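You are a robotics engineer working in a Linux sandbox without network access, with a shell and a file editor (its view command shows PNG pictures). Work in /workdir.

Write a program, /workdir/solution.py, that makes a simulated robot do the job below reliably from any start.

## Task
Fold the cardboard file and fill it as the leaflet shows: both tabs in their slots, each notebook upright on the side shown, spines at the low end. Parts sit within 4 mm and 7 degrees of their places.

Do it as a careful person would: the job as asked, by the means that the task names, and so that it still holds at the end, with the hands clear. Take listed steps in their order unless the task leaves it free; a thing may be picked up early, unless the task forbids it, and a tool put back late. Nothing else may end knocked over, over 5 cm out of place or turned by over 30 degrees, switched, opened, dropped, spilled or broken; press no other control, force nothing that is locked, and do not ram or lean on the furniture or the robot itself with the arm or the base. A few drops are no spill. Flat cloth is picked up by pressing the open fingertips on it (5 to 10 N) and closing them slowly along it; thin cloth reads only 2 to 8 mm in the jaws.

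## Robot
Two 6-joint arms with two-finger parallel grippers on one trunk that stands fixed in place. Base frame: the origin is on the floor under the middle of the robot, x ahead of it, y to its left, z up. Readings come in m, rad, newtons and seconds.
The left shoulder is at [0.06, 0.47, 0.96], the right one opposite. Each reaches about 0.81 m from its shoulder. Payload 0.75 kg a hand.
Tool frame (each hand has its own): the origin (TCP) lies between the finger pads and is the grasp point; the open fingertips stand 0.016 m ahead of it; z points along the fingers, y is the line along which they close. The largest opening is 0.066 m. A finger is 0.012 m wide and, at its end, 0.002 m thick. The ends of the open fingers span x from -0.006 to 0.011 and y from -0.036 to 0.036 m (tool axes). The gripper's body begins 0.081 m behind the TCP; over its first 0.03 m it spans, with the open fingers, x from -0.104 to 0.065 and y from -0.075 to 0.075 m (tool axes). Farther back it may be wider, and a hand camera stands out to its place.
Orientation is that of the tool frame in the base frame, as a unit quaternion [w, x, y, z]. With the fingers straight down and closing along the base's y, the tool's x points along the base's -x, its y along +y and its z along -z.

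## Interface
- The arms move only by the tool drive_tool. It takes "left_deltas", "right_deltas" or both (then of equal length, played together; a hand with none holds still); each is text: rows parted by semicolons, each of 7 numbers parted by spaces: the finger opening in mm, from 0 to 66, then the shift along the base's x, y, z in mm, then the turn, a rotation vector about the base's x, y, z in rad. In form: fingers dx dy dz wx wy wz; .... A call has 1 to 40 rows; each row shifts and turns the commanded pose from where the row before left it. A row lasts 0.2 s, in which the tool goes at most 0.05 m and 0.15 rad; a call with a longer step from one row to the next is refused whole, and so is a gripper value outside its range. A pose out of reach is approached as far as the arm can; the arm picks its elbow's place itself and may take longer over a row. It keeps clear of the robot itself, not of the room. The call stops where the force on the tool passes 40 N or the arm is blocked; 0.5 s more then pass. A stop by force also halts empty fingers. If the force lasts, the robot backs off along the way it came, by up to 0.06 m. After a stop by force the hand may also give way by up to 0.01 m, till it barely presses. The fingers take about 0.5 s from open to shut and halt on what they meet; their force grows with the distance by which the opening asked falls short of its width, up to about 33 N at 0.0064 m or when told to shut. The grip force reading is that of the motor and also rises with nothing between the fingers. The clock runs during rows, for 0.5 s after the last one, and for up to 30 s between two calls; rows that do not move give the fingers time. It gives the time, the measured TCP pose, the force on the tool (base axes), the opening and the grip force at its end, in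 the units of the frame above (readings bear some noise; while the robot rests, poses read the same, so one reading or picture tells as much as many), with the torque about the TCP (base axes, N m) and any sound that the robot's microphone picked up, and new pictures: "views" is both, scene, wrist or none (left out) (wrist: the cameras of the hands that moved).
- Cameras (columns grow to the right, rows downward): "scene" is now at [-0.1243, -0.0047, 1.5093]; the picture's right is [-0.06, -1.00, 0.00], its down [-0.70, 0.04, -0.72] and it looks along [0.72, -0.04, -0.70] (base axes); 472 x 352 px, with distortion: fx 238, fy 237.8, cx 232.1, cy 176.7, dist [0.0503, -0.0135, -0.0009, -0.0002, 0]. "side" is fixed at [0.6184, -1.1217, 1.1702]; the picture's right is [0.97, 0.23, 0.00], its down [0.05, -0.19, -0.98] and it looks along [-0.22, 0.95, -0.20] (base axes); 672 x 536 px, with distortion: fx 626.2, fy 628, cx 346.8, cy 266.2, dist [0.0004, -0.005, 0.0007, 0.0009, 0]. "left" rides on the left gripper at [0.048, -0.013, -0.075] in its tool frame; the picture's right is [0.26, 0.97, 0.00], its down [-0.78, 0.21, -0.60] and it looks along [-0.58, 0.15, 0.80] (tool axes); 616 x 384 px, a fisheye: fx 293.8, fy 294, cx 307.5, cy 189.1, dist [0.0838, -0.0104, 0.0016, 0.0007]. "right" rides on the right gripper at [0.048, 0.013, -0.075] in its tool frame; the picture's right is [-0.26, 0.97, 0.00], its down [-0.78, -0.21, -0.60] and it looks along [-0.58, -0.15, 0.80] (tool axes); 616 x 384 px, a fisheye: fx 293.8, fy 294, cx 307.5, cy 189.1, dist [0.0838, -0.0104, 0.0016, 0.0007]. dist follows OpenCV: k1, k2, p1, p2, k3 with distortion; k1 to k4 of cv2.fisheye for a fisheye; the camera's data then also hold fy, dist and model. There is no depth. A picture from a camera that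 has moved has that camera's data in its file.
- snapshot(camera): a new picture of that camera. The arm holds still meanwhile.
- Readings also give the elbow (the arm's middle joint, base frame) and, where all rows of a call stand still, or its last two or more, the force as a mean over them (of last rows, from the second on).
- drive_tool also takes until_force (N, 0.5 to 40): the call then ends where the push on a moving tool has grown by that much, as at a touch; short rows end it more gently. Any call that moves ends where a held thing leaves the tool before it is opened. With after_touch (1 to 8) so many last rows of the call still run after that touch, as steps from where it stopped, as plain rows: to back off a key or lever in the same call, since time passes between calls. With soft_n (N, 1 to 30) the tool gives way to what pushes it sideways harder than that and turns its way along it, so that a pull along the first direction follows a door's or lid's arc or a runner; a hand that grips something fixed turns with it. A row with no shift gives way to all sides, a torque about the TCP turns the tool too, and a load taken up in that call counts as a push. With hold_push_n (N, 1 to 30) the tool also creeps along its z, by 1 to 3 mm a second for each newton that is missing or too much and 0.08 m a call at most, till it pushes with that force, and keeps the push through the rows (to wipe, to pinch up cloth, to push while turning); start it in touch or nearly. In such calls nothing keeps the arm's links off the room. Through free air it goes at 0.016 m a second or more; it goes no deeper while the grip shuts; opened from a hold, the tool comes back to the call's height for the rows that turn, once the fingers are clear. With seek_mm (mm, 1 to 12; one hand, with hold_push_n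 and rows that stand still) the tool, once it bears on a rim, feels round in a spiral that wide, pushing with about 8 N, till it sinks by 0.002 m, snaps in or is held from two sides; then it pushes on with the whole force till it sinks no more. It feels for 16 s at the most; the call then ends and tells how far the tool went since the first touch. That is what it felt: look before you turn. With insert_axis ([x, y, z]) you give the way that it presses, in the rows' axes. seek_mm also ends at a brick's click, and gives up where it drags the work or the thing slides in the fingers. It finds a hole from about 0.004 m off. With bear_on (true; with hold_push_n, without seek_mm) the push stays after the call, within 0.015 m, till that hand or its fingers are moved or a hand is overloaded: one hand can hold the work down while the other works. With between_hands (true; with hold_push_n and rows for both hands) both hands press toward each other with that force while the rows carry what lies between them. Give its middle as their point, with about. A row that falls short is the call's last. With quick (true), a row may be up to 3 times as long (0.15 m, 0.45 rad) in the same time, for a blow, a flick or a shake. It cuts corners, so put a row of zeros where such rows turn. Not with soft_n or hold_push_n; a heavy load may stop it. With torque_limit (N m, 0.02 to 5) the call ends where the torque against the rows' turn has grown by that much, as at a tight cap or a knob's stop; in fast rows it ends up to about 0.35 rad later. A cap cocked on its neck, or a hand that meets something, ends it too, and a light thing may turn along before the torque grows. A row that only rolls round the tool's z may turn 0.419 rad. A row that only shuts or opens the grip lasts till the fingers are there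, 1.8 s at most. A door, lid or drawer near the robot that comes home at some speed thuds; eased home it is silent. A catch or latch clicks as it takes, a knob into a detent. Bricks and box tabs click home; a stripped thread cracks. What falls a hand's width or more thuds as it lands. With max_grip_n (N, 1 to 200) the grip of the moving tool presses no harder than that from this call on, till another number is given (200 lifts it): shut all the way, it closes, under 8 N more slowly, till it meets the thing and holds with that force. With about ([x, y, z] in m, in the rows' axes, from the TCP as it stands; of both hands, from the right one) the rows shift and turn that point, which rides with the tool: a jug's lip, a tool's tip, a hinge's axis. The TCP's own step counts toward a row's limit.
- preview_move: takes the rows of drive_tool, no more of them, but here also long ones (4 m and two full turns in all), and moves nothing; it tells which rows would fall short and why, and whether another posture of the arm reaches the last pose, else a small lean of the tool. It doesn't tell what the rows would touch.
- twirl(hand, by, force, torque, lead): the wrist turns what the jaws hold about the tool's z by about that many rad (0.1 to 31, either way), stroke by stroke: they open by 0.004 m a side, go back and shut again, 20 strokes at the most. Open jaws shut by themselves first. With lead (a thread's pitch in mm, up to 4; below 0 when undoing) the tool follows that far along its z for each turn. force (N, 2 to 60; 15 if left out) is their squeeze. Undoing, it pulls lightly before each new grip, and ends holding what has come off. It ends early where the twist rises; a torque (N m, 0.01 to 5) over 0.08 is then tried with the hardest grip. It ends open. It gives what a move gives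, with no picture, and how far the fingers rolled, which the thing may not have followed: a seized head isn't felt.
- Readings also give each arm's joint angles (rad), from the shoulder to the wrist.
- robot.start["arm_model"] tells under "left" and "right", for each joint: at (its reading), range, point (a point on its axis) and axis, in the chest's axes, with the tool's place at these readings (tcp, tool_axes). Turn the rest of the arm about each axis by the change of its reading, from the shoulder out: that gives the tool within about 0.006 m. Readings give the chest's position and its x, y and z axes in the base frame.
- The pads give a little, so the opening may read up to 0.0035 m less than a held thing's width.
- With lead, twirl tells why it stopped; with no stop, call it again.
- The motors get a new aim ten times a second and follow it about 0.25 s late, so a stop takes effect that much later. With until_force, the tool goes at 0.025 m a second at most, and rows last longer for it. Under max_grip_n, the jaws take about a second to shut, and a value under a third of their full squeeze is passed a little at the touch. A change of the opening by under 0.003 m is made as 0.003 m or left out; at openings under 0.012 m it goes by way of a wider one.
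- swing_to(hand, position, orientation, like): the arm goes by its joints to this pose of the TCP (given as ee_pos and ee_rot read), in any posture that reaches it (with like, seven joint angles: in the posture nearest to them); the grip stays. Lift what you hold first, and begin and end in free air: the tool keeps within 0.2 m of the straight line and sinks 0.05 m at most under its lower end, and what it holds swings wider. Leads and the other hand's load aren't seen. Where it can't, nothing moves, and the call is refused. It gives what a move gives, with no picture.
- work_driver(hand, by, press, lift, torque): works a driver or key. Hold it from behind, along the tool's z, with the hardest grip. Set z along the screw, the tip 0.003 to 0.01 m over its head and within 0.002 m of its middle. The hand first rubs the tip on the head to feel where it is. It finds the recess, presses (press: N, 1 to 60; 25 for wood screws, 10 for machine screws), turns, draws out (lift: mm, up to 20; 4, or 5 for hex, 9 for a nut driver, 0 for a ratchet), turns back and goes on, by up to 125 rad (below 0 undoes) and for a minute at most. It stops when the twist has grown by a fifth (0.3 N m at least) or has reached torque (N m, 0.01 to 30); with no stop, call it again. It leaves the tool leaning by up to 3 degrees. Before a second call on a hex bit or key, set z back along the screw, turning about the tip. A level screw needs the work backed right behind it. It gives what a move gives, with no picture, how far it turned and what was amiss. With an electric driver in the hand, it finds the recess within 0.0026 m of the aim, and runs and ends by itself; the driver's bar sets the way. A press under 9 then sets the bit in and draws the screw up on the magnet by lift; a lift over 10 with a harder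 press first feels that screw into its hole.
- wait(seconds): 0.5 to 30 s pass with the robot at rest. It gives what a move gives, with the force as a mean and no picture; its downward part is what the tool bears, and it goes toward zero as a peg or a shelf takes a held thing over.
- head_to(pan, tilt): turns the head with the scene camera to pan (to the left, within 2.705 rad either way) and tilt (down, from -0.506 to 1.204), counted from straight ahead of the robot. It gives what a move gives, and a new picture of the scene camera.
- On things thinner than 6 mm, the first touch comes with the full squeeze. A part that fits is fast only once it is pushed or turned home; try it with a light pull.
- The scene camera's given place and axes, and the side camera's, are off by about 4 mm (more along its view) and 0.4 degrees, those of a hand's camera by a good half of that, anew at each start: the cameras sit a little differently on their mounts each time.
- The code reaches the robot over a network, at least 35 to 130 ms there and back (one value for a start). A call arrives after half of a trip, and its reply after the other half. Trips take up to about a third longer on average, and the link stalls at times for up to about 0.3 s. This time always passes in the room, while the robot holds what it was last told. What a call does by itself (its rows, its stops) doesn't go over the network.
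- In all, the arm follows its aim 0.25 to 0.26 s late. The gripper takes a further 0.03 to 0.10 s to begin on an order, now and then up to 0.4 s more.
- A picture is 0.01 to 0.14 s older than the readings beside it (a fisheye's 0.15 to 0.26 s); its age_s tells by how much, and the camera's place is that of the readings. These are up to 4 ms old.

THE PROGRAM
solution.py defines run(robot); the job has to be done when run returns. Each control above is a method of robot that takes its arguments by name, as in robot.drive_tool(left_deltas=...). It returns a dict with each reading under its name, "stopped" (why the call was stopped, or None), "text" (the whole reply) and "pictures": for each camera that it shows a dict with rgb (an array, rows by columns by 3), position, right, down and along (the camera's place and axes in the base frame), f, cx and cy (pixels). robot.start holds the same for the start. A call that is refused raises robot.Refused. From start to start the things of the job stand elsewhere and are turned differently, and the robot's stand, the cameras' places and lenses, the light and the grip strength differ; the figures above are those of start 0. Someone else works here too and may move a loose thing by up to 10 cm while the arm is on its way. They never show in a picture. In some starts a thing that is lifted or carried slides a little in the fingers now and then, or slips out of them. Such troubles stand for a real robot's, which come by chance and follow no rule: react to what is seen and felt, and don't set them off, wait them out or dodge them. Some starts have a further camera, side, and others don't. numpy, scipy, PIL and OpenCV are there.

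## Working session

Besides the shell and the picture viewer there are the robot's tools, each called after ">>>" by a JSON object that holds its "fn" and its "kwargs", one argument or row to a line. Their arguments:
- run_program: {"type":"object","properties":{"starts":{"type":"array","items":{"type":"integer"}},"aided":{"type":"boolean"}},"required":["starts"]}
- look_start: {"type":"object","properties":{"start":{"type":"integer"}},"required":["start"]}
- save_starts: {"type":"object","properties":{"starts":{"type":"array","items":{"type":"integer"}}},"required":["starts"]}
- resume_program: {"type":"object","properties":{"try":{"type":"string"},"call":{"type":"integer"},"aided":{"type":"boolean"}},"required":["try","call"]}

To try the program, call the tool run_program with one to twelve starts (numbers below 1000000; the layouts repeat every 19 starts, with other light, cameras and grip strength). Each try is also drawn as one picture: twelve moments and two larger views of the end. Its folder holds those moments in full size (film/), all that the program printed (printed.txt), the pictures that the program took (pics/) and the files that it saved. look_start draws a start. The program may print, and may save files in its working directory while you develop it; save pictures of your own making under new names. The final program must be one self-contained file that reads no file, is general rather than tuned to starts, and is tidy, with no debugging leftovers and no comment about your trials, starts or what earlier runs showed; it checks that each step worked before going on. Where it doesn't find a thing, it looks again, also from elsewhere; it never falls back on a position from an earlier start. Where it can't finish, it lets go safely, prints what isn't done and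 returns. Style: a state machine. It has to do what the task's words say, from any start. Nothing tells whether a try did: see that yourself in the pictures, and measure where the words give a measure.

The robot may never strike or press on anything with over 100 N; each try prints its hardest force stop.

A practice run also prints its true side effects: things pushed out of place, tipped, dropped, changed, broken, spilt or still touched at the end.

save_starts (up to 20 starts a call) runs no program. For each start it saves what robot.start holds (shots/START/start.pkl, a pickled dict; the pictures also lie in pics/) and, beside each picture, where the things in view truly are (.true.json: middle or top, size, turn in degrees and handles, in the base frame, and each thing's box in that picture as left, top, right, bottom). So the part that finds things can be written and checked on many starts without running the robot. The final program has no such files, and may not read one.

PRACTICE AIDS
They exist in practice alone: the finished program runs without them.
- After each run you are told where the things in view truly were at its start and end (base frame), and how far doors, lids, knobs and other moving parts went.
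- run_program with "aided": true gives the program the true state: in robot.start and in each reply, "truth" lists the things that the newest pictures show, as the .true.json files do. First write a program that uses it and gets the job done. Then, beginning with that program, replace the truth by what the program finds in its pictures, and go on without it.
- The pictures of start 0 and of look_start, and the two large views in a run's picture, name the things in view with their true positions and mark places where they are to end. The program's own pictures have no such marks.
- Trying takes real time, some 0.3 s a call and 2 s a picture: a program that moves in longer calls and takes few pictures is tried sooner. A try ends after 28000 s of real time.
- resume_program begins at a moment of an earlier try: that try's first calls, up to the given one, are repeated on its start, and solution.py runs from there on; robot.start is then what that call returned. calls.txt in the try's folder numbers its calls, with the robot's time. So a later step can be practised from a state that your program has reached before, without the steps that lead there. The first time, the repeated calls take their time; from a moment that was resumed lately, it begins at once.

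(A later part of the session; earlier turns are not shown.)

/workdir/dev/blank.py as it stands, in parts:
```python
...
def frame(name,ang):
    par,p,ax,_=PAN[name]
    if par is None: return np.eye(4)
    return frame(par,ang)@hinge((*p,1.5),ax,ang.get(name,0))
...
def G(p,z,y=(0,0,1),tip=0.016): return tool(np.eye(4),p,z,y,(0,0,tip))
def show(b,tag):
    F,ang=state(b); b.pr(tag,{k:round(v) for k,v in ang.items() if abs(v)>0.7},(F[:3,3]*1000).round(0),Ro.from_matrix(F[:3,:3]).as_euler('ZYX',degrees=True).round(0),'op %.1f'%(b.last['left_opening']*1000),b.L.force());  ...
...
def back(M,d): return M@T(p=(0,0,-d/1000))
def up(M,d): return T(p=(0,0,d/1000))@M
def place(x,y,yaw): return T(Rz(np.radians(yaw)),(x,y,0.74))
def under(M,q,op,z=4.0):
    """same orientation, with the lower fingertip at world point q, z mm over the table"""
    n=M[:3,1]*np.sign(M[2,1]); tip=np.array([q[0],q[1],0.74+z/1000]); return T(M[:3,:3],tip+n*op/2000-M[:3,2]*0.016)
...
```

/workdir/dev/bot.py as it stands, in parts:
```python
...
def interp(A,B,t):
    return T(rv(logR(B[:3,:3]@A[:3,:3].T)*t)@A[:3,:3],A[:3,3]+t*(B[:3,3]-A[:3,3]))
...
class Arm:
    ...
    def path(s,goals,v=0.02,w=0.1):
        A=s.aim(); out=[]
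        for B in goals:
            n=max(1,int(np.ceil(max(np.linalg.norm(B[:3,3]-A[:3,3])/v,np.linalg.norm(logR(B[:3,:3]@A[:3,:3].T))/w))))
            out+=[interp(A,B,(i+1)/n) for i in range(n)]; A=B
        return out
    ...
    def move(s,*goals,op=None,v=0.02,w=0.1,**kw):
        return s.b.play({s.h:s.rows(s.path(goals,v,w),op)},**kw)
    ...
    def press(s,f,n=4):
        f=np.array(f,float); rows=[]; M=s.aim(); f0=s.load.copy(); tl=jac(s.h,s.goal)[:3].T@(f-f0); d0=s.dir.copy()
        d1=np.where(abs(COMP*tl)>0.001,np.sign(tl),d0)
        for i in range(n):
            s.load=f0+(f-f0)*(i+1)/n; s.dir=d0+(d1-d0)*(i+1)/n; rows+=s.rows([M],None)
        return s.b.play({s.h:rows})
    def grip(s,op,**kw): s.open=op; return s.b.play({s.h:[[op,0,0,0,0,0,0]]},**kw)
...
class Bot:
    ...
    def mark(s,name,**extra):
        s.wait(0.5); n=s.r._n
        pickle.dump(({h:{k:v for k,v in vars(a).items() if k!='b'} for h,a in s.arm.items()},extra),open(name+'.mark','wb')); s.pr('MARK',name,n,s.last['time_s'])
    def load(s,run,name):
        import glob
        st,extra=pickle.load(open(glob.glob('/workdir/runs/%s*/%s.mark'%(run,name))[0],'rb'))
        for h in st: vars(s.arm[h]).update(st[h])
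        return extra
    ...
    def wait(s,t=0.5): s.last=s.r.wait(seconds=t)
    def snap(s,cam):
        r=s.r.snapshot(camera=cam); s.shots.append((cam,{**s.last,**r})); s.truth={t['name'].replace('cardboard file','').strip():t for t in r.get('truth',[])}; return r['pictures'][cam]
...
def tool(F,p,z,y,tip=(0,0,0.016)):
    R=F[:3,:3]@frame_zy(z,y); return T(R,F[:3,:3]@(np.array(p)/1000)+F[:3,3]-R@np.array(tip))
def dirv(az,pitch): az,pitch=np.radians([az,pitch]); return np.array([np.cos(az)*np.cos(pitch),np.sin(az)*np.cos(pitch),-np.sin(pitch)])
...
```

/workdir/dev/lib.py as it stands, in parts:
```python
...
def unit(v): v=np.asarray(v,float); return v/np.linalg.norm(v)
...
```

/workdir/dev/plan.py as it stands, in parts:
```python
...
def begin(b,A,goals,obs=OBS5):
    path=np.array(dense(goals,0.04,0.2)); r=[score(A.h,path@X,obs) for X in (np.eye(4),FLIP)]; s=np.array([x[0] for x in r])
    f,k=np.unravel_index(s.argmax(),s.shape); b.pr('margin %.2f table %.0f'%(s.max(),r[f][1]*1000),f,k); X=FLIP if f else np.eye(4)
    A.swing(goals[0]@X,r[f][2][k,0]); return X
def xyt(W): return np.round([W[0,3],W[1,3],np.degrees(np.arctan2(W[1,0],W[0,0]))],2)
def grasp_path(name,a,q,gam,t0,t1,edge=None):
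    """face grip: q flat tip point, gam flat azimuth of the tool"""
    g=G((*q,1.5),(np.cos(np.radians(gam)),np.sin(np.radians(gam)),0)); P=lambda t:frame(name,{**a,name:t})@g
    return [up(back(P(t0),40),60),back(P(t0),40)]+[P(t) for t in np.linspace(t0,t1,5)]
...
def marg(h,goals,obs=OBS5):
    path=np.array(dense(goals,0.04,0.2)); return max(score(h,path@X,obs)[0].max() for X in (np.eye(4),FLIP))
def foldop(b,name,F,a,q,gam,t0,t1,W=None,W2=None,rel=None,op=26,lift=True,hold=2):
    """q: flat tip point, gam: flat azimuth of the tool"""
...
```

>>> {"fn": "resume_program", "kwargs": {
  "try": "022_start5",
  "call": 198,
  "aided": true
}}

```text
start 5: the program ran to its end; ended at 300 s after 31 calls; force stops 1, the hardest at 40 N; side effects: mf low inner is still touched; picture: runs/023_start5/film.png
truly, at the start (base frame, m): cardboard file middle [0.419, 0.108, 0.741], turned -96.0 degrees; orange notebook middle [0.377, -0.295, 0.842], turned -5.0 degrees; green notebook middle [0.371, -0.367, 0.855], turned -5.0 degrees; cardboard file first side middle [0.337, 0.104, 0.741], turned to -0.0 degrees (shut 90.0, open 0.0); cardboard file first side tall ear middle [0.319, 0.01, 0.741], turned to 0.0 degrees (shut 90.0, open 0.0); cardboard file tall outer wall middle [0.403, -0.049, 0.741], turned to 0.0 degrees (shut 90.0, open 0.0); notebook rack middle [0.374, -0.331, 0.775], turned -95.0 degrees; cardboard file second side middle [0.499, 0.088, 0.741], turned to -0.0 degrees (shut 90.0, open 0.0); cardboard file first side low ear middle [0.372, 0.22, 0.741], turned to 0.0 degrees (shut 90.0, open 0.0); cardboard file second side tall ear middle [0.498, -0.008, 0.741], turned to 0.0 degrees (shut 90.0, open 0.0); cardboard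 file tall wall top middle [0.397, -0.113, 0.741], turned to -0.0 degrees (shut 90.0, open 0.0); cardboard file low outer wall middle [0.432, 0.234, 0.741], turned to 0.0 degrees (shut 90.0, open 0.0); cardboard file tall inner wall middle [0.391, -0.175, 0.741], turned to -0.0 degrees (shut 90.0, open 0.0); cardboard file second side low ear middle [0.488, 0.209, 0.741], turned to 0.0 degrees (shut 90.0, open 0.0); cardboard file low wall top middle [0.435, 0.266, 0.741], turned to -0.0 degrees (shut 90.0, open 0.0); cardboard file low inner wall middle [0.438, 0.297, 0.741], turned to -0.0 degrees (shut 90.0, open 0.0)
truly, at the end (base frame, m): cardboard file middle [0.392, 0.255, 0.742], turned -91.0 degrees; orange notebook middle [0.377, -0.297, 0.842], turned -5.0 degrees; green notebook middle [0.37, -0.369, 0.855], turned -5.0 degrees; cardboard file low inner wall middle [0.393, 0.337, 0.815], turned to 60.6 degrees (shut 90.0, open 0.0); cardboard file low wall top middle [0.393, 0.364, 0.802], turned to 21.4 degrees (shut 90.0, open 0.0); cardboard file low outer wall middle [0.393, 0.358, 0.77], turned to 77.3 degrees (shut 90.0, open 0.0); cardboard file first side low ear middle [0.355, 0.351, 0.771], turned to 79.5 degrees (shut 90.0, open 0.0); cardboard file second side low ear middle [0.433, 0.351, 0.771], turned to 79.2 degrees (shut 90.0, open 0.0); cardboard file first side middle [0.329, 0.244, 0.78], turned to 50.7 degrees (shut 90.0, open 0.0); cardboard file second side middle [0.457, 0.242, 0.779], turned to 48.4 degrees (shut 90.0, open 0.0); cardboard file first side tall ear middle [0.323, 0.148, 0.787], turned to 0.0 degrees (shut 90.0, open 0.0); cardboard file second side tall ear middle [0.462, 0.146, 0.785], turned to 0.0 degrees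 (shut 90.0, open 0.0); cardboard file tall outer wall middle [0.391, 0.097, 0.742], turned to 0.1 degrees (shut 90.0, open 0.0); cardboard file tall wall top middle [0.39, 0.033, 0.742], turned to -0.0 degrees (shut 90.0, open 0.0); cardboard file tall inner wall middle [0.39, -0.03, 0.742], turned to 0.0 degrees (shut 90.0, open 0.0); notebook rack middle [0.374, -0.333, 0.775], turned -95.0 degrees
truly, parts that move: cardboard file first side turns from 90 (shut) to 0 (open) degrees: -0 at the start, -0 to 95.5 on the way, 50.7 at the end; cardboard file first side tall ear turns from 90 (shut) to 0 (open) degrees: 0 at the start, 0 to 0 on the way, 0 at the end; cardboard file tall outer wall turns from 90 (shut) to 0 (open) degrees: 0 at the start, -0.6 to 1.7 on the way, 0.1 at the end; cardboard file second side turns from 90 (shut) to 0 (open) degrees: -0 at the start, -0 to 93.6 on the way, 48.4 at the end; cardboard file first side low ear turns from 90 (shut) to 0 (open) degrees: 0 at the start, 0 to 136.4 on the way, 79.5 at the end; cardboard file second side tall ear turns from 90 (shut) to 0 (open) degrees: 0 at the start, 0 to 0 on the way, 0 at the end; cardboard file tall wall top turns from 90 (shut) to 0 (open) degrees: -0 at the start, -0.1 to -0 on the way, -0 at the end; cardboard file low outer wall turns from 90 (shut) to 0 (open) degrees: 0 at the start, 0 to 77.3 on the way, 77.3 at the end
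```

```bash
cd /workdir; dev/o; python3 dev/show.py . side 5 0.7 120 200 520 480
```

```text
/workdir/runs/023_start5
begin {'fs': 14, 'fsle': 76, 'ss': 50, 'ssle': 75, 'low': 13, 'lwt': 3, 'liw': 7} [453. 249. 740.] [-85.  -0.   0.] op 24.1 [ 0.5 -0.7 -4.3]
margin 0.39 table 23 0 1
grip {'fs': 40, 'fsle': 76, 'ss': 49, 'ssle': 75, 'low': 13, 'lwt': 3, 'liw': 7} [458. 248. 745.] [-83.  -0. -10.] op 2.4 [-1.4  1.3 -0.3]
fold 105 {'fs': 96, 'fsle': 75, 'ss': 49, 'ssle': 75, 'low': 1, 'lwt': 3, 'liw': 7, 'tow': 2} [451. 244. 744.] [-85.   0.  -8.] op 2.0 [-7.9  2.2 10.7]
free fs {'fs': 52, 'fsle': 75, 'ss': 48, 'ssle': 75, 'low': 13, 'lwt': 3, 'liw': 7} [396. 245. 740.] [-91.  -0.   0.] op 23.8 [-0.4 -0.8 -3.6]
MARK sides 16 283.1
margin 0.35 table 40 1 0
grip {'fs': 52, 'fsle': 75, 'ss': 48, 'ssle': 75, 'low': 25, 'lwt': 6, 'liw': 11} [397. 249. 741.] [-91.   0.  -0.] op 1.7 [ 5.4  1.  -4.7]
curl {'fs': 52, 'fsle': 75, 'ss': 48, 'ssle': 75, 'low': 38, 'lwt': 8, 'liw': 13, 'tow': 1} [392. 264. 742.] [-89.   1.   0.] op 1.7 [ 5.5  1.5 -3.3]
curl {'fs': 51, 'fsle': 75, 'ss': 48, 'ssle': 75, 'low': 54, 'lwt': 11, 'liw': 18, 'tow': 2} [393. 258. 743.] [-90.   2.   0.] op 1.7 [-0.9  0.2 -5.7]
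curl {'fs': 51, 'fsle': 75, 'ss': 48, 'ssle': 75, 'low': 68, 'lwt': 14, 'liw': 21, 'tow': 2} [392. 253. 743.] [-90.   2.   0.] op 1.7 [-5.5  3.5  0.5]
curl {'fs': 51, 'fsle': 78, 'ss': 48, 'ssle': 77, 'low': 75, 'lwt': 21, 'liw': 33, 'tow': 1} [391. 254. 742.] [-90.   1.   0.] op 1.7 [-5.   4.4  0.3]
curl {'fs': 51, 'fsle': 80, 'ss': 48, 'ssle': 79, 'low': 77, 'lwt': 21, 'liw': 61} [392. 255. 740.] [-91.   0.   0.] op 1.7 [-5.   5.6  2.8]
MARK curled 32 300.4
```

View /workdir/dev/a.png

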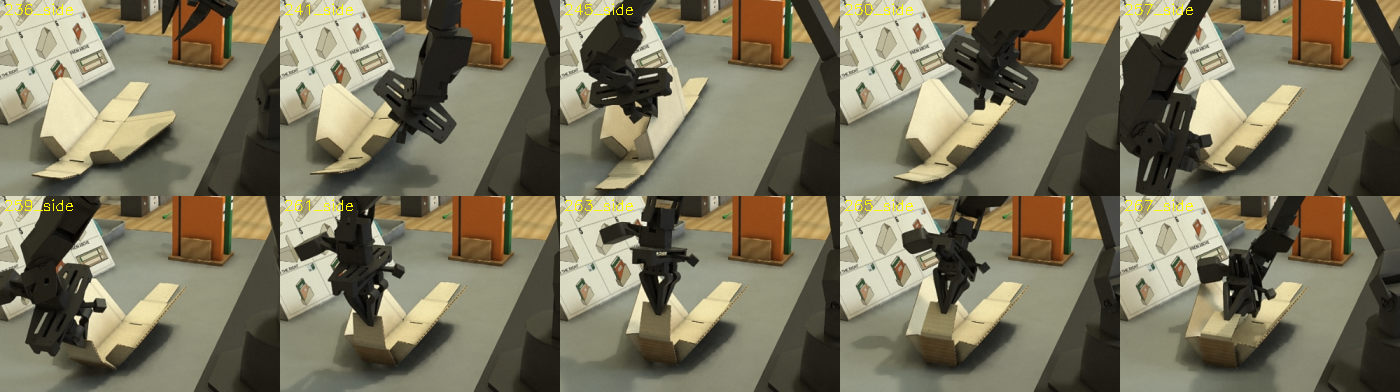

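```bash
cd /workdir; grep wait runs/023*/calls.txt | tail -1; cat > solution.py <<'EOF'
import sys; sys.path.insert(0,'/workdir/dev')
from plan import *
def run(robot):
    b=Bot(robot,OFF5); L,R=b.L,b.R
    e=b.load('023','curled'); g=e['g']; W,a=show(b,'begin')
    sg=np.sign(g[2,1])
    def push(h1,h3,pitch,op,r=-205):
        q=pt(frame('liw',dict(low=h1,lwt=22,liw=h3)),(r,0,0)); z=dirv(180,pitch); n=np.array([-np.sin(np.radians(pitch)),0,np.cos(np.radians(pitch))])
        return tool(W,q-n*op/2,z,-n*sg)
    L.move(push(77,61,24,10),op=10); L.move(push(77,61,45,26),op=26); L.move(push(77,64,72,30),op=30); show(b,'rolled')
    for h1,h3 in ((80,85),(85,105),(88,122)):
        L.move(push(h1,h3-8,78,30),push(h1,h3,78,30),v=0.006); show(b,'push %d'%h3)
    b.wait(2); L.move(push(85,100,78,30),push(78,60,78,30),v=0.01); L.move(up(L.aim(),60)); F,a=show(b,'free'); b.mark('free')
    def jaws(xo,xi,z): return tool(F,((xo+xi)/2,0,z),(0,0,-1),(1,0,0))
    X=begin(b,L,[jaws(-112,-50,130),jaws(-112,-50,20)])
    L.move(jaws(-112,-50,95)@X,op=62)
    for xo,xi,z in ((-112,-50,60),(-108,-52,40),(-104,-62,27),(-100,-75,20),(-99,-85,18)):
        L.move(jaws(xo,xi,z)@X,op=xi-xo,v=0.006); show(b,'pinch %d'%xi)
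    L.grip(0); F,a=show(b,'shut'); b.mark('shut'); b.snap('left')
    L.grip(40); show(b,'open'); L.move(up(L.aim(),90)); show(b,'free'); b.snap('left'); b.mark('free2')
EOF
```

```text
229 300.4 s wait
```

>>> {"fn": "resume_program", "kwargs": {
  "try": "023_start5",
  "call": 229,
  "aided": true
}}

```text
start 5: the program ran to its end; ended at 331 s after 38 calls; force stops 0; side effects: none; picture: runs/024_start5/film.png
truly, at the start (base frame, m): cardboard file middle [0.419, 0.108, 0.741], turned -96.0 degrees; orange notebook middle [0.377, -0.295, 0.842], turned -5.0 degrees; green notebook middle [0.371, -0.367, 0.855], turned -5.0 degrees; cardboard file first side middle [0.337, 0.104, 0.741], turned to -0.0 degrees (shut 90.0, open 0.0); cardboard file first side tall ear middle [0.319, 0.01, 0.741], turned to 0.0 degrees (shut 90.0, open 0.0); cardboard file tall outer wall middle [0.403, -0.049, 0.741], turned to 0.0 degrees (shut 90.0, open 0.0); notebook rack middle [0.374, -0.331, 0.775], turned -95.0 degrees; cardboard file second side middle [0.499, 0.088, 0.741], turned to -0.0 degrees (shut 90.0, open 0.0); cardboard file first side low ear middle [0.372, 0.22, 0.741], turned to 0.0 degrees (shut 90.0, open 0.0); cardboard file second side tall ear middle [0.498, -0.008, 0.741], turned to 0.0 degrees (shut 90.0, open 0.0); cardboard file tall wall top middle [0.397, -0.113, 0.741], turned to -0.0 degrees (shut 90.0, open 0.0); cardboard file low outer wall middle [0.432, 0.234, 0.741], turned to 0.0 degrees (shut 90.0, open 0.0); cardboard file tall inner wall middle [0.391, -0.175, 0.741], turned to -0.0 degrees (shut 90.0, open 0.0); cardboard file second side low ear middle [0.488, 0.209, 0.741], turned to 0.0 degrees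 (shut 90.0, open 0.0); cardboard file low wall top middle [0.435, 0.266, 0.741], turned to -0.0 degrees (shut 90.0, open 0.0); cardboard file low inner wall middle [0.438, 0.297, 0.741], turned to -0.0 degrees (shut 90.0, open 0.0)
truly, at the end (base frame, m): cardboard file middle [0.393, 0.249, 0.741], turned -91.0 degrees; orange notebook middle [0.377, -0.297, 0.842], turned -5.0 degrees; green notebook middle [0.37, -0.369, 0.855], turned -5.0 degrees; cardboard file low inner wall middle [0.395, 0.398, 0.8], turned to 67.2 degrees (shut 90.0, open 0.0); cardboard file first side low ear middle [0.355, 0.347, 0.77], turned to 73.0 degrees (shut 90.0, open 0.0); cardboard file second side low ear middle [0.434, 0.346, 0.77], turned to 75.6 degrees (shut 90.0, open 0.0); cardboard file low wall top middle [0.395, 0.401, 0.77], turned to 7.1 degrees (shut 90.0, open 0.0); cardboard file low outer wall middle [0.394, 0.372, 0.755], turned to 27.1 degrees (shut 90.0, open 0.0); cardboard file first side middle [0.329, 0.238, 0.78], turned to 50.3 degrees (shut 90.0, open 0.0); cardboard file second side middle [0.458, 0.236, 0.779], turned to 48.4 degrees (shut 90.0, open 0.0); cardboard file first side tall ear middle [0.323, 0.142, 0.786], turned to 0.0 degrees (shut 90.0, open 0.0); cardboard file second side tall ear middle [0.462, 0.14, 0.785], turned to 0.0 degrees (shut 90.0, open 0.0); cardboard file tall outer wall middle [0.391, 0.091, 0.742], turned to 0.0 degrees (shut 90.0, open 0.0); cardboard file tall wall top middle [0.391, 0.027, 0.742], turned to -0.0 degrees (shut 90.0, open 0.0); cardboard file tall inner wall middle [0.39, -0.036, 0.742], turned to 0.0 degrees (shut 90.0, open 0.0); notebook rack middle [0.374, -0.333, 0.775], turned -95.0 degrees
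truly, parts that move: cardboard file first side turns from 90 (shut) to 0 (open) degrees: -0 at the start, -0 to 95.5 on the way, 50.3 at the end; cardboard file first side tall ear turns from 90 (shut) to 0 (open) degrees: 0 at the start, 0 to 0 on the way, 0 at the end; cardboard file tall outer wall turns from 90 (shut) to 0 (open) degrees: 0 at the start, -0.6 to 1.7 on the way, 0 at the end; cardboard file second side turns from 90 (shut) to 0 (open) degrees: -0 at the start, -0 to 49.8 on the way, 48.4 at the end; cardboard file first side low ear turns from 90 (shut) to 0 (open) degrees: 0 at the start, 0 to 80.2 on the way, 73 at the end; cardboard file second side tall ear turns from 90 (shut) to 0 (open) degrees: 0 at the start, 0 to 0 on the way, 0 at the end; cardboard file tall wall top turns from 90 (shut) to 0 (open) degrees: -0 at the start, -0.1 to -0 on the way, -0 at the end; cardboard file low outer wall turns from 90 (shut) to 0 (open) degrees: 0 at the start, 0 to 78.2 on the way, 27.1 at the end
```

```bash
cd /workdir; dev/o; python3 dev/show.py . side 5 1.0 140 260 420 460
```

```text
/workdir/runs/024_start5
begin {'liw': 61, 'lwt': 21, 'low': 77, 'fsle': 80, 'ssle': 79, 'fs': 51, 'ss': 48} [392. 255. 740.] [-91.   0.   0.] op 1.7 [-4.3  5.2  2.8]
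rolled {'liw': 68, 'lwt': 20, 'low': 77, 'fsle': 79, 'ssle': 79, 'fs': 51, 'ss': 48} [393. 250. 740.] [-91.  -0.   0.] op 29.9 [ 6.1 -4.2 -1.1]
push 85 {'liw': 90, 'lwt': 21, 'low': 78, 'fsle': 80, 'ssle': 80, 'fs': 50, 'ss': 48} [394. 249. 740.] [-91.   0.   0.] op 29.9 [ 2.5 -1.1  4.1]
push 105 {'liw': 117, 'lwt': 19, 'low': 70, 'fsle': 76, 'ssle': 76, 'fs': 50, 'ss': 48} [393. 249. 740.] [-91.  -0.   0.] op 29.9 [ 1.1 -2.2  4.5]
push 122 {'liw': 132, 'lwt': 18, 'low': 57, 'fsle': 76, 'ssle': 76, 'fs': 50, 'ss': 48} [393. 249. 740.] [-91.  -0.   0.] op 29.9 [ 1.9 -1.6  3.4]
free {'liw': 74, 'lwt': 8, 'low': 37, 'fsle': 73, 'ssle': 76, 'fs': 50, 'ss': 48} [393. 249. 740.] [-91.  -0.   0.] op 29.9 [-1.1  0.3 -4.2]
MARK free 17 315.5
margin 0.67 table 92 1 0
pinch -50 {'liw': 72, 'lwt': 8, 'low': 30, 'fsle': 73, 'ssle': 76, 'fs': 50, 'ss': 48} [393. 249. 740.] [-91.  -0.   0.] op 61.9 [ 1.7 -1.5  2.2]
pinch -52 {'liw': 72, 'lwt': 8, 'low': 29, 'fsle': 73, 'ssle': 76, 'fs': 50, 'ss': 48} [393. 249. 740.] [-91.  -0.   0.] op 55.8 [1.2 0.  2.6]
pinch -62 {'liw': 72, 'lwt': 8, 'low': 29, 'fsle': 73, 'ssle': 76, 'fs': 50, 'ss': 48} [393. 249. 740.] [-91.  -0.   0.] op 41.8 [ 2.3 -2.   2.4]
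pinch -75 {'liw': 72, 'lwt': 8, 'low': 29, 'fsle': 73, 'ssle': 76, 'fs': 50, 'ss': 48} [393. 249. 740.] [-91.  -0.   0.] op 24.8 [ 2.  -0.5  2.2]
pinch -85 {'liw': 72, 'lwt': 8, 'low': 29, 'fsle': 73, 'ssle': 76, 'fs': 50, 'ss': 48} [393. 249. 740.] [-91.  -0.   0.] op 13.9 [ 1.1 -1.2  2.6]
shut {'liw': 72, 'lwt': 8, 'low': 29, 'fsle': 73, 'ssle': 76, 'fs': 50, 'ss': 48} [393. 249. 740.] [-91.  -0.   0.] op 0.0 [ 1.9 -1.5  2. ]
MARK shut 32 327.0
open {'liw': 68, 'lwt': 7, 'low': 27, 'fsle': 73, 'ssle': 76, 'fs': 50, 'ss': 48} [393. 249. 740.] [-91.  -0.   0.] op 40.1 [ 1.9 -1.1  1.9]
free {'liw': 67, 'lwt': 7, 'low': 27, 'fsle': 73, 'ssle': 76, 'fs': 50, 'ss': 48} [393. 249. 740.] [-91.  -0.   0.] op 40.1 [-1.8  0.1 -4.7]
MARK free2 39 330.9
```

View /workdir/dev/a.png

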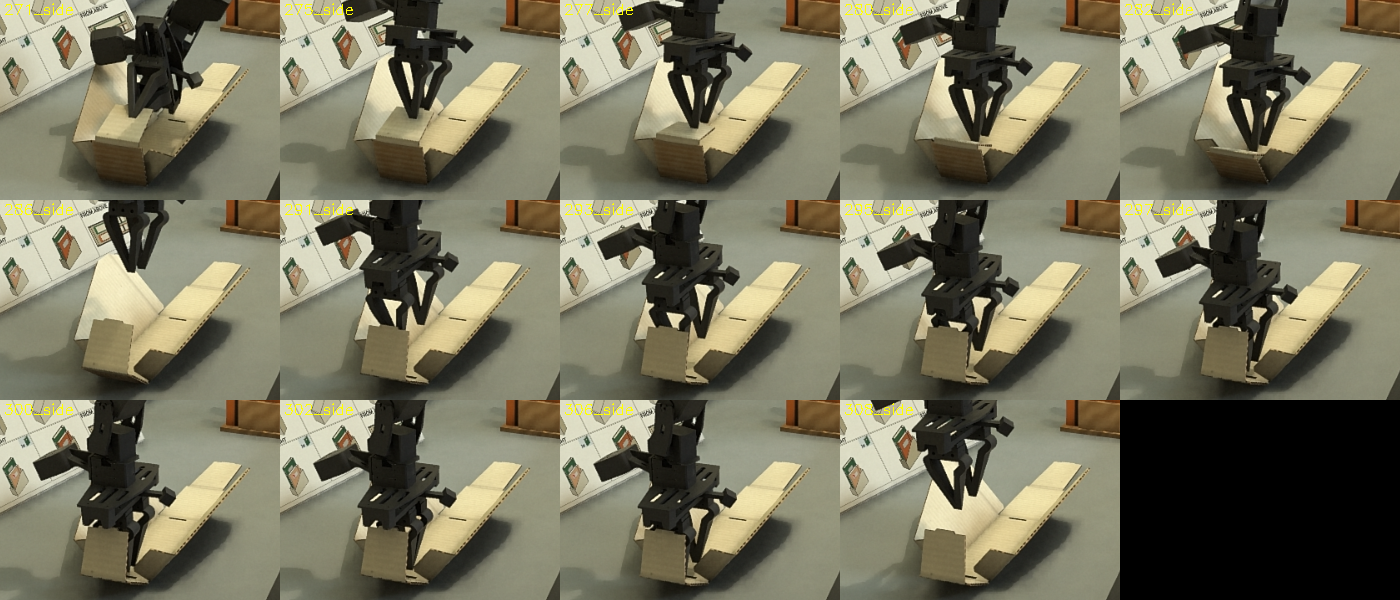

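```bash
cd /workdir; grep wait runs/023*/calls.txt | tail -2; cat > solution.py <<'EOF'
import sys; sys.path.insert(0,'/workdir/dev')
from plan import *
def run(robot):
    b=Bot(robot,OFF5); L,R=b.L,b.R
    b.load('023','sides'); F,a=show(b,'begin')
    g=G((-203,0,1.5),(1,0,0)); P=lambda F,h1,h3,h2=10:F@frame('liw',dict(low=h1,lwt=h2,liw=h3))@g
    W=place(0.39,0.26,-90); c=pt(F@frame('liw',a),(-208,0,0))/1000
    U=under(P(F,25,7),c,30,c[2]*1000-750); U0=T(p=-0.03*unit(U[:3,2]*[1,1,0]))@U
    X=begin(b,L,[up(U0,70),U0,U,P(F,25,7),P(W,60,15),P(W,130,10),P(W,80,70)]); g=g@X; U=U@X
    L.move(U0@X,op=30); L.move(U,v=0.008); L.move(*[interp(U,P(F,25,7),k) for k in (.25,.5,.75,1,1,1)],op=[22,15,8,0,0,0],v=1); show(b,'grip')
    L.move(P(W,40,10),P(W,68,15)); L.press((0,0,-12)); W,a=show(b,'pressed'); W=place(*W[:2,3],xyt(W)[2])
    for h in (90,110,130): L.move(P(W,h-10,10),P(W,h,10),v=0.01); show(b,'h1 %d'%h)
    b.wait(2); L.move(P(W,110,15),P(W,88,20),v=0.01); L.press((0,0,-3)); show(b,'back'); L.move(P(W,88,40),P(W,88,65),v=0.01); L.press((0,0,0)); W,a=show(b,'curled'); b.mark('curled',g=g); W=place(*W[:2,3],xyt(W)[2])
    sg=np.sign(g[2,1])
    def push(h1,h3,pitch,op,r=-205):
        q=pt(frame('liw',dict(low=h1,lwt=22,liw=h3)),(r,0,0)); z=dirv(180,pitch); n=np.array([-np.sin(np.radians(pitch)),0,np.cos(np.radians(pitch))])
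        return tool(W,q-n*op/2,z,-n*sg)
    L.move(push(88,55,24,10),op=10); L.move(push(88,55,45,26),op=26); L.move(push(88,60,65,30),op=30); show(b,'rolled')
    for h1,h3 in ((88,85),(90,105),(92,122)):
        L.move(push(h1,h3-8,65,30),push(h1,h3,65,30),v=0.006); show(b,'push %d'%h3)
    b.wait(2); L.move(push(88,100,70,30),push(80,60,78,30),v=0.01); L.move(up(L.aim(),60)); F,a=show(b,'free'); b.mark('free')
    def jaws(xo,xi,z): return tool(F,((xo+xi)/2,0,z),(0,0,-1),(1,0,0))
    X=begin(b,L,[jaws(-112,-50,130),jaws(-112,-50,20)])
    L.move(jaws(-122,-58,95)@X,op=64)
    for xo,xi,z in ((-122,-58,60),(-116,-56,45),(-108,-62,30),(-101,-75,22),(-99,-85,18)):
        L.move(jaws(xo,xi,z)@X,op=xi-xo,v=0.006); show(b,'pinch %d'%xi)
    L.grip(0); F,a=show(b,'shut'); b.mark('shut'); b.snap('left')
    L.grip(40); show(b,'open'); L.move(up(L.aim(),90)); show(b,'free'); b.snap('left'); b.mark('free2')
EOF
```

```text
213 283.1 s wait
229 300.4 s wait
```

>>> {"fn": "resume_program", "kwargs": {
  "try": "023_start5",
  "call": 213,
  "aided": true
}}

```text
start 5: the program ran to its end; ended at 342 s after 60 calls; force stops 0; side effects: none; picture: runs/025_start5/film.png
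truly, at the start (base frame, m): cardboard file middle [0.419, 0.108, 0.741], turned -96.0 degrees; orange notebook middle [0.377, -0.295, 0.842], turned -5.0 degrees; green notebook middle [0.371, -0.367, 0.855], turned -5.0 degrees; cardboard file first side middle [0.337, 0.104, 0.741], turned to -0.0 degrees (shut 90.0, open 0.0); cardboard file first side tall ear middle [0.319, 0.01, 0.741], turned to 0.0 degrees (shut 90.0, open 0.0); cardboard file tall outer wall middle [0.403, -0.049, 0.741], turned to 0.0 degrees (shut 90.0, open 0.0); notebook rack middle [0.374, -0.331, 0.775], turned -95.0 degrees; cardboard file second side middle [0.499, 0.088, 0.741], turned to -0.0 degrees (shut 90.0, open 0.0); cardboard file first side low ear middle [0.372, 0.22, 0.741], turned to 0.0 degrees (shut 90.0, open 0.0); cardboard file second side tall ear middle [0.498, -0.008, 0.741], turned to 0.0 degrees (shut 90.0, open 0.0); cardboard file tall wall top middle [0.397, -0.113, 0.741], turned to -0.0 degrees (shut 90.0, open 0.0); cardboard file low outer wall middle [0.432, 0.234, 0.741], turned to 0.0 degrees (shut 90.0, open 0.0); cardboard file tall inner wall middle [0.391, -0.175, 0.741], turned to -0.0 degrees (shut 90.0, open 0.0); cardboard file second side low ear middle [0.488, 0.209, 0.741], turned to 0.0 degrees (shut 90.0, open 0.0); cardboard file low wall top middle [0.435, 0.266, 0.741], turned to -0.0 degrees (shut 90.0, open 0.0); cardboard file low inner wall middle [0.438, 0.297, 0.741], turned to -0.0 degrees (shut 90.0, open 0.0)
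truly, at the end (base frame, m): cardboard file middle [0.388, 0.197, 0.741], turned -90.0 degrees; orange notebook middle [0.377, -0.297, 0.842], turned -5.0 degrees; green notebook middle [0.37, -0.369, 0.855], turned -5.0 degrees; cardboard file low inner wall middle [0.389, 0.346, 0.795], turned to 15.2 degrees (shut 90.0, open 0.0); cardboard file first side low ear middle [0.346, 0.298, 0.768], turned to 60.4 degrees (shut 90.0, open 0.0); cardboard file second side low ear middle [0.432, 0.298, 0.768], turned to 59.9 degrees (shut 90.0, open 0.0); cardboard file low wall top middle [0.389, 0.35, 0.764], turned to 64.0 degrees (shut 90.0, open 0.0); cardboard file low outer wall middle [0.389, 0.322, 0.751], turned to 18.9 degrees (shut 90.0, open 0.0); cardboard file first side middle [0.321, 0.186, 0.776], turned to 43.7 degrees (shut 90.0, open 0.0); cardboard file second side middle [0.457, 0.185, 0.775], turned to 42.6 degrees (shut 90.0, open 0.0); cardboard file first side tall ear middle [0.314, 0.09, 0.782], turned to 0.0 degrees (shut 90.0, open 0.0); cardboard file second side tall ear middle [0.462, 0.089, 0.781], turned to 0.0 degrees (shut 90.0, open 0.0); cardboard file tall outer wall middle [0.388, 0.039, 0.741], turned to -0.0 degrees (shut 90.0, open 0.0); cardboard file tall wall top middle [0.388, -0.025, 0.742], turned to 0.4 degrees (shut 90.0, open 0.0); cardboard file tall inner wall middle [0.387, -0.087, 0.742], turned to 0.2 degrees (shut 90.0, open 0.0); notebook rack middle [0.374, -0.333, 0.775], turned -95.0 degrees
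truly, parts that move: cardboard file first side turns from 90 (shut) to 0 (open) degrees: -0 at the start, -0 to 95.5 on the way, 43.7 at the end; cardboard file first side tall ear turns from 90 (shut) to 0 (open) degrees: 0 at the start, 0 to 0 on the way, 0 at the end; cardboard file tall outer wall turns from 90 (shut) to 0 (open) degrees: 0 at the start, -0.6 to 4 on the way, -0 at the end; cardboard file second side turns from 90 (shut) to 0 (open) degrees: -0 at the start, -0 to 49.8 on the way, 42.6 at the end; cardboard file first side low ear turns from 90 (shut) to 0 (open) degrees: 0 at the start, 0 to 76.2 on the way, 60.4 at the end; cardboard file second side tall ear turns from 90 (shut) to 0 (open) degrees: 0 at the start, 0 to 0 on the way, 0 at the end; cardboard file tall wall top turns from 90 (shut) to 0 (open) degrees: -0 at the start, -0.1 to 0.4 on the way, 0.4 at the end; cardboard file low outer wall turns from 90 (shut) to 0 (open) degrees: 0 at the start, 0 to 69 on the way, 18.9 at the end
```

```bash
cd /workdir; dev/o; python3 dev/show.py . side 5 1.0 140 260 420 460 -15:
```

```text
/workdir/runs/025_start5
begin {'fsle': 75, 'fs': 52, 'low': 13, 'ssle': 75, 'lwt': 3, 'liw': 7, 'ss': 48} [396. 245. 740.] [-91.  -0.   0.] op 23.8 [-0.5 -1.4 -4.7]
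margin 0.35 table 40 1 0
grip {'fsle': 75, 'fs': 52, 'low': 24, 'ssle': 75, 'lwt': 7, 'liw': 11, 'ss': 48} [396. 248. 740.] [-91.   0.  -0.] op 1.7 [ 6.   2.1 -4.4]
pressed {'fsle': 75, 'fs': 51, 'low': 58, 'ssle': 75, 'lwt': 14, 'liw': 21, 'ss': 48} [385. 251. 741.] [-89.  -0.  -1.] op 1.7 [ 2.6 -0.2  3.5]
h1 90 {'fsle': 75, 'fs': 51, 'low': 69, 'ssle': 75, 'lwt': 18, 'liw': 24, 'ss': 48} [385. 231. 740.] [-89.  -0.  -0.] op 1.7 [-5.7  4.7  2.9]
h1 110 {'fsle': 75, 'fs': 51, 'low': 57, 'ssle': 75, 'lwt': 43, 'liw': 30, 'ss': 48} [385. 199. 740.] [-90.   0.   0.] op 1.7 [-5.2  5.9  2.7]
h1 130 {'fsle': 75, 'fs': 51, 'low': 35, 'ssle': 75, 'lwt': 87, 'liw': 28, 'ss': 48} [386. 165. 740.] [-90.  -0.   0.] op 1.7 [-5.7  7.3  3.5]
back {'fsle': 75, 'fs': 51, 'low': 42, 'ssle': 75, 'lwt': 55, 'liw': 16, 'ss': 48, 'tow': 4} [386. 215. 749.] [-90.   5.  -0.] op 1.7 [ 0.4 -1.1 -3.4]
curled {'fsle': 75, 'fs': 51, 'low': 54, 'ssle': 75, 'lwt': 83, 'liw': 23, 'ss': 48, 'tow': 3} [388. 225. 745.] [-90.   3.   0.] op 1.7 [ 1.3 -0.9 -3.9]
MARK curled 24 312.3
rolled {'fsle': 75, 'fs': 51, 'low': 50, 'ssle': 75, 'lwt': 87, 'liw': 22, 'ss': 48} [389. 200. 740.] [-90.   0.  -0.] op 29.9 [ 4.4 -4.6 -2.3]
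push 85 {'fsle': 75, 'fs': 51, 'low': 43, 'ssle': 75, 'lwt': 105, 'liw': 24, 'ss': 48} [389. 199. 740.] [-91.   0.  -0.] op 29.9 [ 1.  -2.9  3.1]
push 105 {'fsle': 74, 'fs': 49, 'low': 35, 'ssle': 75, 'lwt': 120, 'liw': 24, 'ss': 48} [389. 199. 740.] [-91.   0.  -0.] op 29.9 [ 0.9 -2.1  4.5]
push 122 {'fsle': 51, 'fs': 44, 'low': 22, 'ssle': 52, 'lwt': 120, 'liw': 35, 'ss': 43} [389. 199. 740.] [-91.  -0.   0.] op 30.3 [-0.1 -2.2  6.8]
free {'fsle': 60, 'fs': 44, 'low': 27, 'ssle': 60, 'lwt': 70, 'liw': 16, 'ss': 43} [388. 197. 740.] [-90.  -0.  -0.] op 29.9 [-1.8  0.2 -3.9]
MARK free 39 327.1
margin 0.71 table 92 1 0
pinch -58 {'fsle': 60, 'fs': 44, 'low': 20, 'ssle': 60, 'lwt': 67, 'liw': 16, 'ss': 43} [388. 197. 740.] [-90.   0.  -0.] op 63.9 [ 1.6 -0.1  2.8]
pinch -56 {'fsle': 60, 'fs': 44, 'low': 20, 'ssle': 60, 'lwt': 67, 'liw': 16, 'ss': 43} [388. 197. 740.] [-90.   0.  -0.] op 59.8 [ 0.2 -1.1  3.3]
pinch -62 {'fsle': 60, 'fs': 44, 'low': 20, 'ssle': 60, 'lwt': 67, 'liw': 16, 'ss': 43} [388. 197. 740.] [-90.   0.  -0.] op 45.9 [ 2.1 -0.6  3.2]
pinch -75 {'fsle': 60, 'fs': 44, 'low': 20, 'ssle': 60, 'lwt': 67, 'liw': 16, 'ss': 43} [388. 197. 740.] [-90.   0.  -0.] op 25.8 [ 1.7 -1.6  3.9]
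pinch -85 {'fsle': 60, 'fs': 44, 'low': 20, 'ssle': 60, 'lwt': 67, 'liw': 16, 'ss': 43} [388. 197. 740.] [-90.   0.  -0.] op 13.9 [ 1.2 -1.9  4. ]
shut {'fsle': 60, 'fs': 44, 'low': 20, 'ssle': 60, 'lwt': 67, 'liw': 16, 'ss': 43} [388. 197. 740.] [-90.   0.  -0.] op 0.0 [ 1.1 -2.5  1.5]
MARK shut 54 338.4
open {'fsle': 60, 'fs': 44, 'low': 19, 'ssle': 60, 'lwt': 65, 'liw': 15, 'ss': 43} [388. 197. 740.] [-90.  -0.  -0.] op 40.1 [-0.2  0.2  2.7]
free {'fsle': 60, 'fs': 44, 'low': 19, 'ssle': 60, 'lwt': 64, 'liw': 15, 'ss': 43} [388. 197. 740.] [-90.  -0.  -0.] op 40.1 [-0.7  0.9 -4.9]
MARK free2 61 342.3
```

View /workdir/dev/a.png

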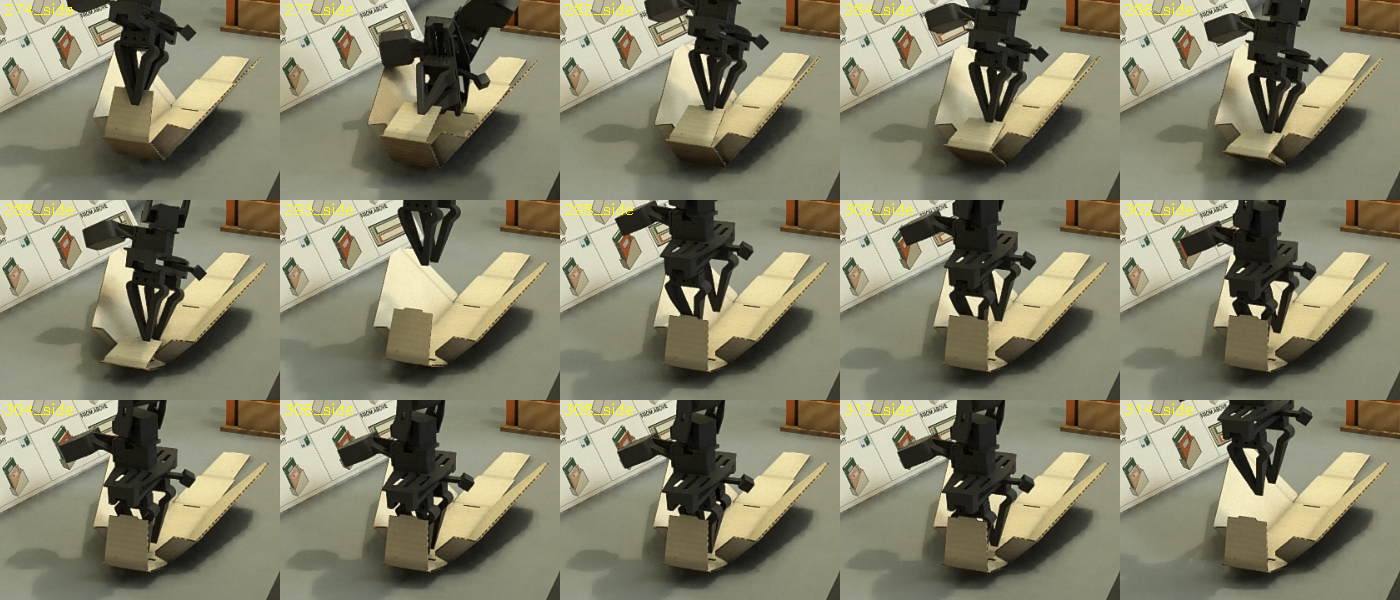

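```bash
cd /workdir; cat > /tmp/t.py <<'EOF'
import sys; sys.path.insert(0,'/workdir/dev')
from plan import *
a=dict(fs=50,ss=50); F=place(.396,.245,-91)
for s in (1,-1):
  print(s,[(g,round(float(marg('left',[F@M for M in grasp_path('low',a,(-140,s*17),-s*g,52,132)])),2)) for g in (25,30,35,40,45,50)])
EOF
python3 /tmp/t.py
cat > solution.py <<'EOF'
import sys; sys.path.insert(0,'/workdir/dev')
from plan import *
def run(robot):
    b=Bot(robot,OFF5); L,R=b.L,b.R
    b.load('023','sides'); F,a=show(b,'begin')
    F,a=foldop(b,'low',F,a,(-140,17),-42,52,135,W2=place(0.39,0.26,-90)); b.mark('wall')
    g=G((-203,0,1.5),(1,0,0)); P=lambda F,h1,h3,h2=10:F@frame('liw',dict(low=h1,lwt=h2,liw=h3))@g
    U=P(F,a['low'],a['liw'],a['lwt']); W=F
    X=begin(b,L,[back(U,50),U,P(W,88,65)]); g=g@X
    L.move(back(U,30)@X,U@X,op=30); L.grip(0); show(b,'grip')
    L.move(P(W,85,20),P(W,88,40),P(W,88,65),v=0.01); W,a=show(b,'curled'); b.mark('curled',g=g); W=place(*W[:2,3],xyt(W)[2])
    sg=np.sign(g[2,1])
    def push(h1,h3,pitch,op,r=-205):
        q=pt(frame('liw',dict(low=h1,lwt=22,liw=h3)),(r,0,0)); z=dirv(180,pitch); n=np.array([-np.sin(np.radians(pitch)),0,np.cos(np.radians(pitch))])
        return tool(W,q-n*op/2,z,-n*sg)
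    L.move(push(88,55,24,10),op=10); L.move(push(88,55,45,26),op=26); L.move(push(88,60,65,30),op=30); show(b,'rolled')
    for h1,h3 in ((88,85),(90,105),(92,122)):
        L.move(push(h1,h3-8,65,30),push(h1,h3,65,30),v=0.006); show(b,'push %d'%h3)
    b.wait(2); L.move(push(88,100,70,30),push(80,60,78,30),v=0.01); L.move(up(L.aim(),60)); F,a=show(b,'free'); b.mark('free')
    def jaws(xo,xi,z): return tool(F,((xo+xi)/2,0,z),(0,0,-1),(1,0,0))
    X=begin(b,L,[jaws(-112,-50,130),jaws(-112,-50,20)])
    L.move(jaws(-122,-58,95)@X,op=64)
    for xo,xi,z in ((-122,-58,60),(-116,-56,45),(-108,-62,30),(-101,-75,22),(-99,-85,18)):
        L.move(jaws(xo,xi,z)@X,op=xi-xo,v=0.006); show(b,'pinch %d'%xi)
    L.grip(0); F,a=show(b,'shut'); b.mark('shut'); b.snap('left')
    L.grip(40); show(b,'open'); L.move(up(L.aim(),90)); show(b,'free'); b.snap('left'); b.mark('free2')
EOF
```

```text
1 [(25, 0.27), (30, 0.22), (35, 0.16), (40, 0.1), (45, 0.04), (50, -0.02)]
-1 [(25, -1.0), (30, -1.0), (35, 0.31), (40, 0.3), (45, 0.12), (50, -0.12)]
```

```bash
cd /workdir; sed -i "s/(-140,17),-42,52,135/(-138,-17),38,50,135/" solution.py
```

```text
(no output)
```

>>> {"fn": "resume_program", "kwargs": {
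  "try": "023_start5",
  "call": 213,
  "aided": true
}}

```text
start 5: the program ran to its end; ended at 344 s after 59 calls; force stops 0; side effects: none; picture: runs/026_start5/film.png
truly, at the start (base frame, m): cardboard file middle [0.419, 0.108, 0.741], turned -96.0 degrees; orange notebook middle [0.377, -0.295, 0.842], turned -5.0 degrees; green notebook middle [0.371, -0.367, 0.855], turned -5.0 degrees; cardboard file first side middle [0.337, 0.104, 0.741], turned to -0.0 degrees (shut 90.0, open 0.0); cardboard file first side tall ear middle [0.319, 0.01, 0.741], turned to 0.0 degrees (shut 90.0, open 0.0); cardboard file tall outer wall middle [0.403, -0.049, 0.741], turned to 0.0 degrees (shut 90.0, open 0.0); notebook rack middle [0.374, -0.331, 0.775], turned -95.0 degrees; cardboard file second side middle [0.499, 0.088, 0.741], turned to -0.0 degrees (shut 90.0, open 0.0); cardboard file first side low ear middle [0.372, 0.22, 0.741], turned to 0.0 degrees (shut 90.0, open 0.0); cardboard file second side tall ear middle [0.498, -0.008, 0.741], turned to 0.0 degrees (shut 90.0, open 0.0); cardboard file tall wall top middle [0.397, -0.113, 0.741], turned to -0.0 degrees (shut 90.0, open 0.0); cardboard file low outer wall middle [0.432, 0.234, 0.741], turned to 0.0 degrees (shut 90.0, open 0.0); cardboard file tall inner wall middle [0.391, -0.175, 0.741], turned to -0.0 degrees (shut 90.0, open 0.0); cardboard file second side low ear middle [0.488, 0.209, 0.741], turned to 0.0 degrees (shut 90.0, open 0.0); cardboard file low wall top middle [0.435, 0.266, 0.741], turned to -0.0 degrees (shut 90.0, open 0.0); cardboard file low inner wall middle [0.438, 0.297, 0.741], turned to -0.0 degrees (shut 90.0, open 0.0)
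truly, at the end (base frame, m): cardboard file middle [0.406, 0.229, 0.741], turned -91.0 degrees; orange notebook middle [0.377, -0.297, 0.842], turned -5.0 degrees; green notebook middle [0.37, -0.369, 0.855], turned -5.0 degrees; cardboard file low inner wall middle [0.407, 0.346, 0.817], turned to 56.6 degrees (shut 90.0, open 0.0); cardboard file low wall top middle [0.407, 0.362, 0.791], turned to 17.6 degrees (shut 90.0, open 0.0); cardboard file low outer wall middle [0.407, 0.344, 0.765], turned to 53.0 degrees (shut 90.0, open 0.0); cardboard file second side low ear middle [0.451, 0.324, 0.768], turned to 80.7 degrees (shut 90.0, open 0.0); cardboard file first side low ear middle [0.361, 0.325, 0.768], turned to 81.5 degrees (shut 90.0, open 0.0); cardboard file second side middle [0.476, 0.217, 0.772], turned to 38.2 degrees (shut 90.0, open 0.0); cardboard file first side middle [0.334, 0.218, 0.772], turned to 37.2 degrees (shut 90.0, open 0.0); cardboard file second side tall ear middle [0.482, 0.121, 0.778], turned to 0.0 degrees (shut 90.0, open 0.0); cardboard file first side tall ear middle [0.327, 0.122, 0.777], turned to 0.0 degrees (shut 90.0, open 0.0); cardboard file tall outer wall middle [0.404, 0.071, 0.741], turned to -0.0 degrees (shut 90.0, open 0.0); cardboard file tall wall top middle [0.404, 0.007, 0.742], turned to 0.0 degrees (shut 90.0, open 0.0); blue cloth middle [0.8, 0.4, 0.761], its own corners [[0.834, 0.499, 0.741], [0.773, 0.404, 0.741], [0.747, 0.272, 0.741], [0.898, 0.445, 0.744]], 24% lying open; notebook rack middle [0.374, -0.333, 0.775], turned -95.0 degrees
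truly, parts that move: cardboard file first side turns from 90 (shut) to 0 (open) degrees: -0 at the start, -0 to 51.6 on the way, 37.2 at the end; cardboard file first side tall ear turns from 90 (shut) to 0 (open) degrees: 0 at the start, 0 to 0 on the way, 0 at the end; cardboard file tall outer wall turns from 90 (shut) to 0 (open) degrees: 0 at the start, 0 to 1.2 on the way, -0 at the end; cardboard file second side turns from 90 (shut) to 0 (open) degrees: -0 at the start, -0 to 48.4 on the way, 38.2 at the end; cardboard file first side low ear turns from 90 (shut) to 0 (open) degrees: 0 at the start, 0 to 141.8 on the way, 81.5 at the end; cardboard file second side tall ear turns from 90 (shut) to 0 (open) degrees: 0 at the start, 0 to 0 on the way, 0 at the end; cardboard file tall wall top turns from 90 (shut) to 0 (open) degrees: -0 at the start, -0.1 to -0 on the way, 0 at the end; cardboard file low outer wall turns from 90 (shut) to 0 (open) degrees: 0 at the start, 0 to 132.8 on the way, 53 at the end
```

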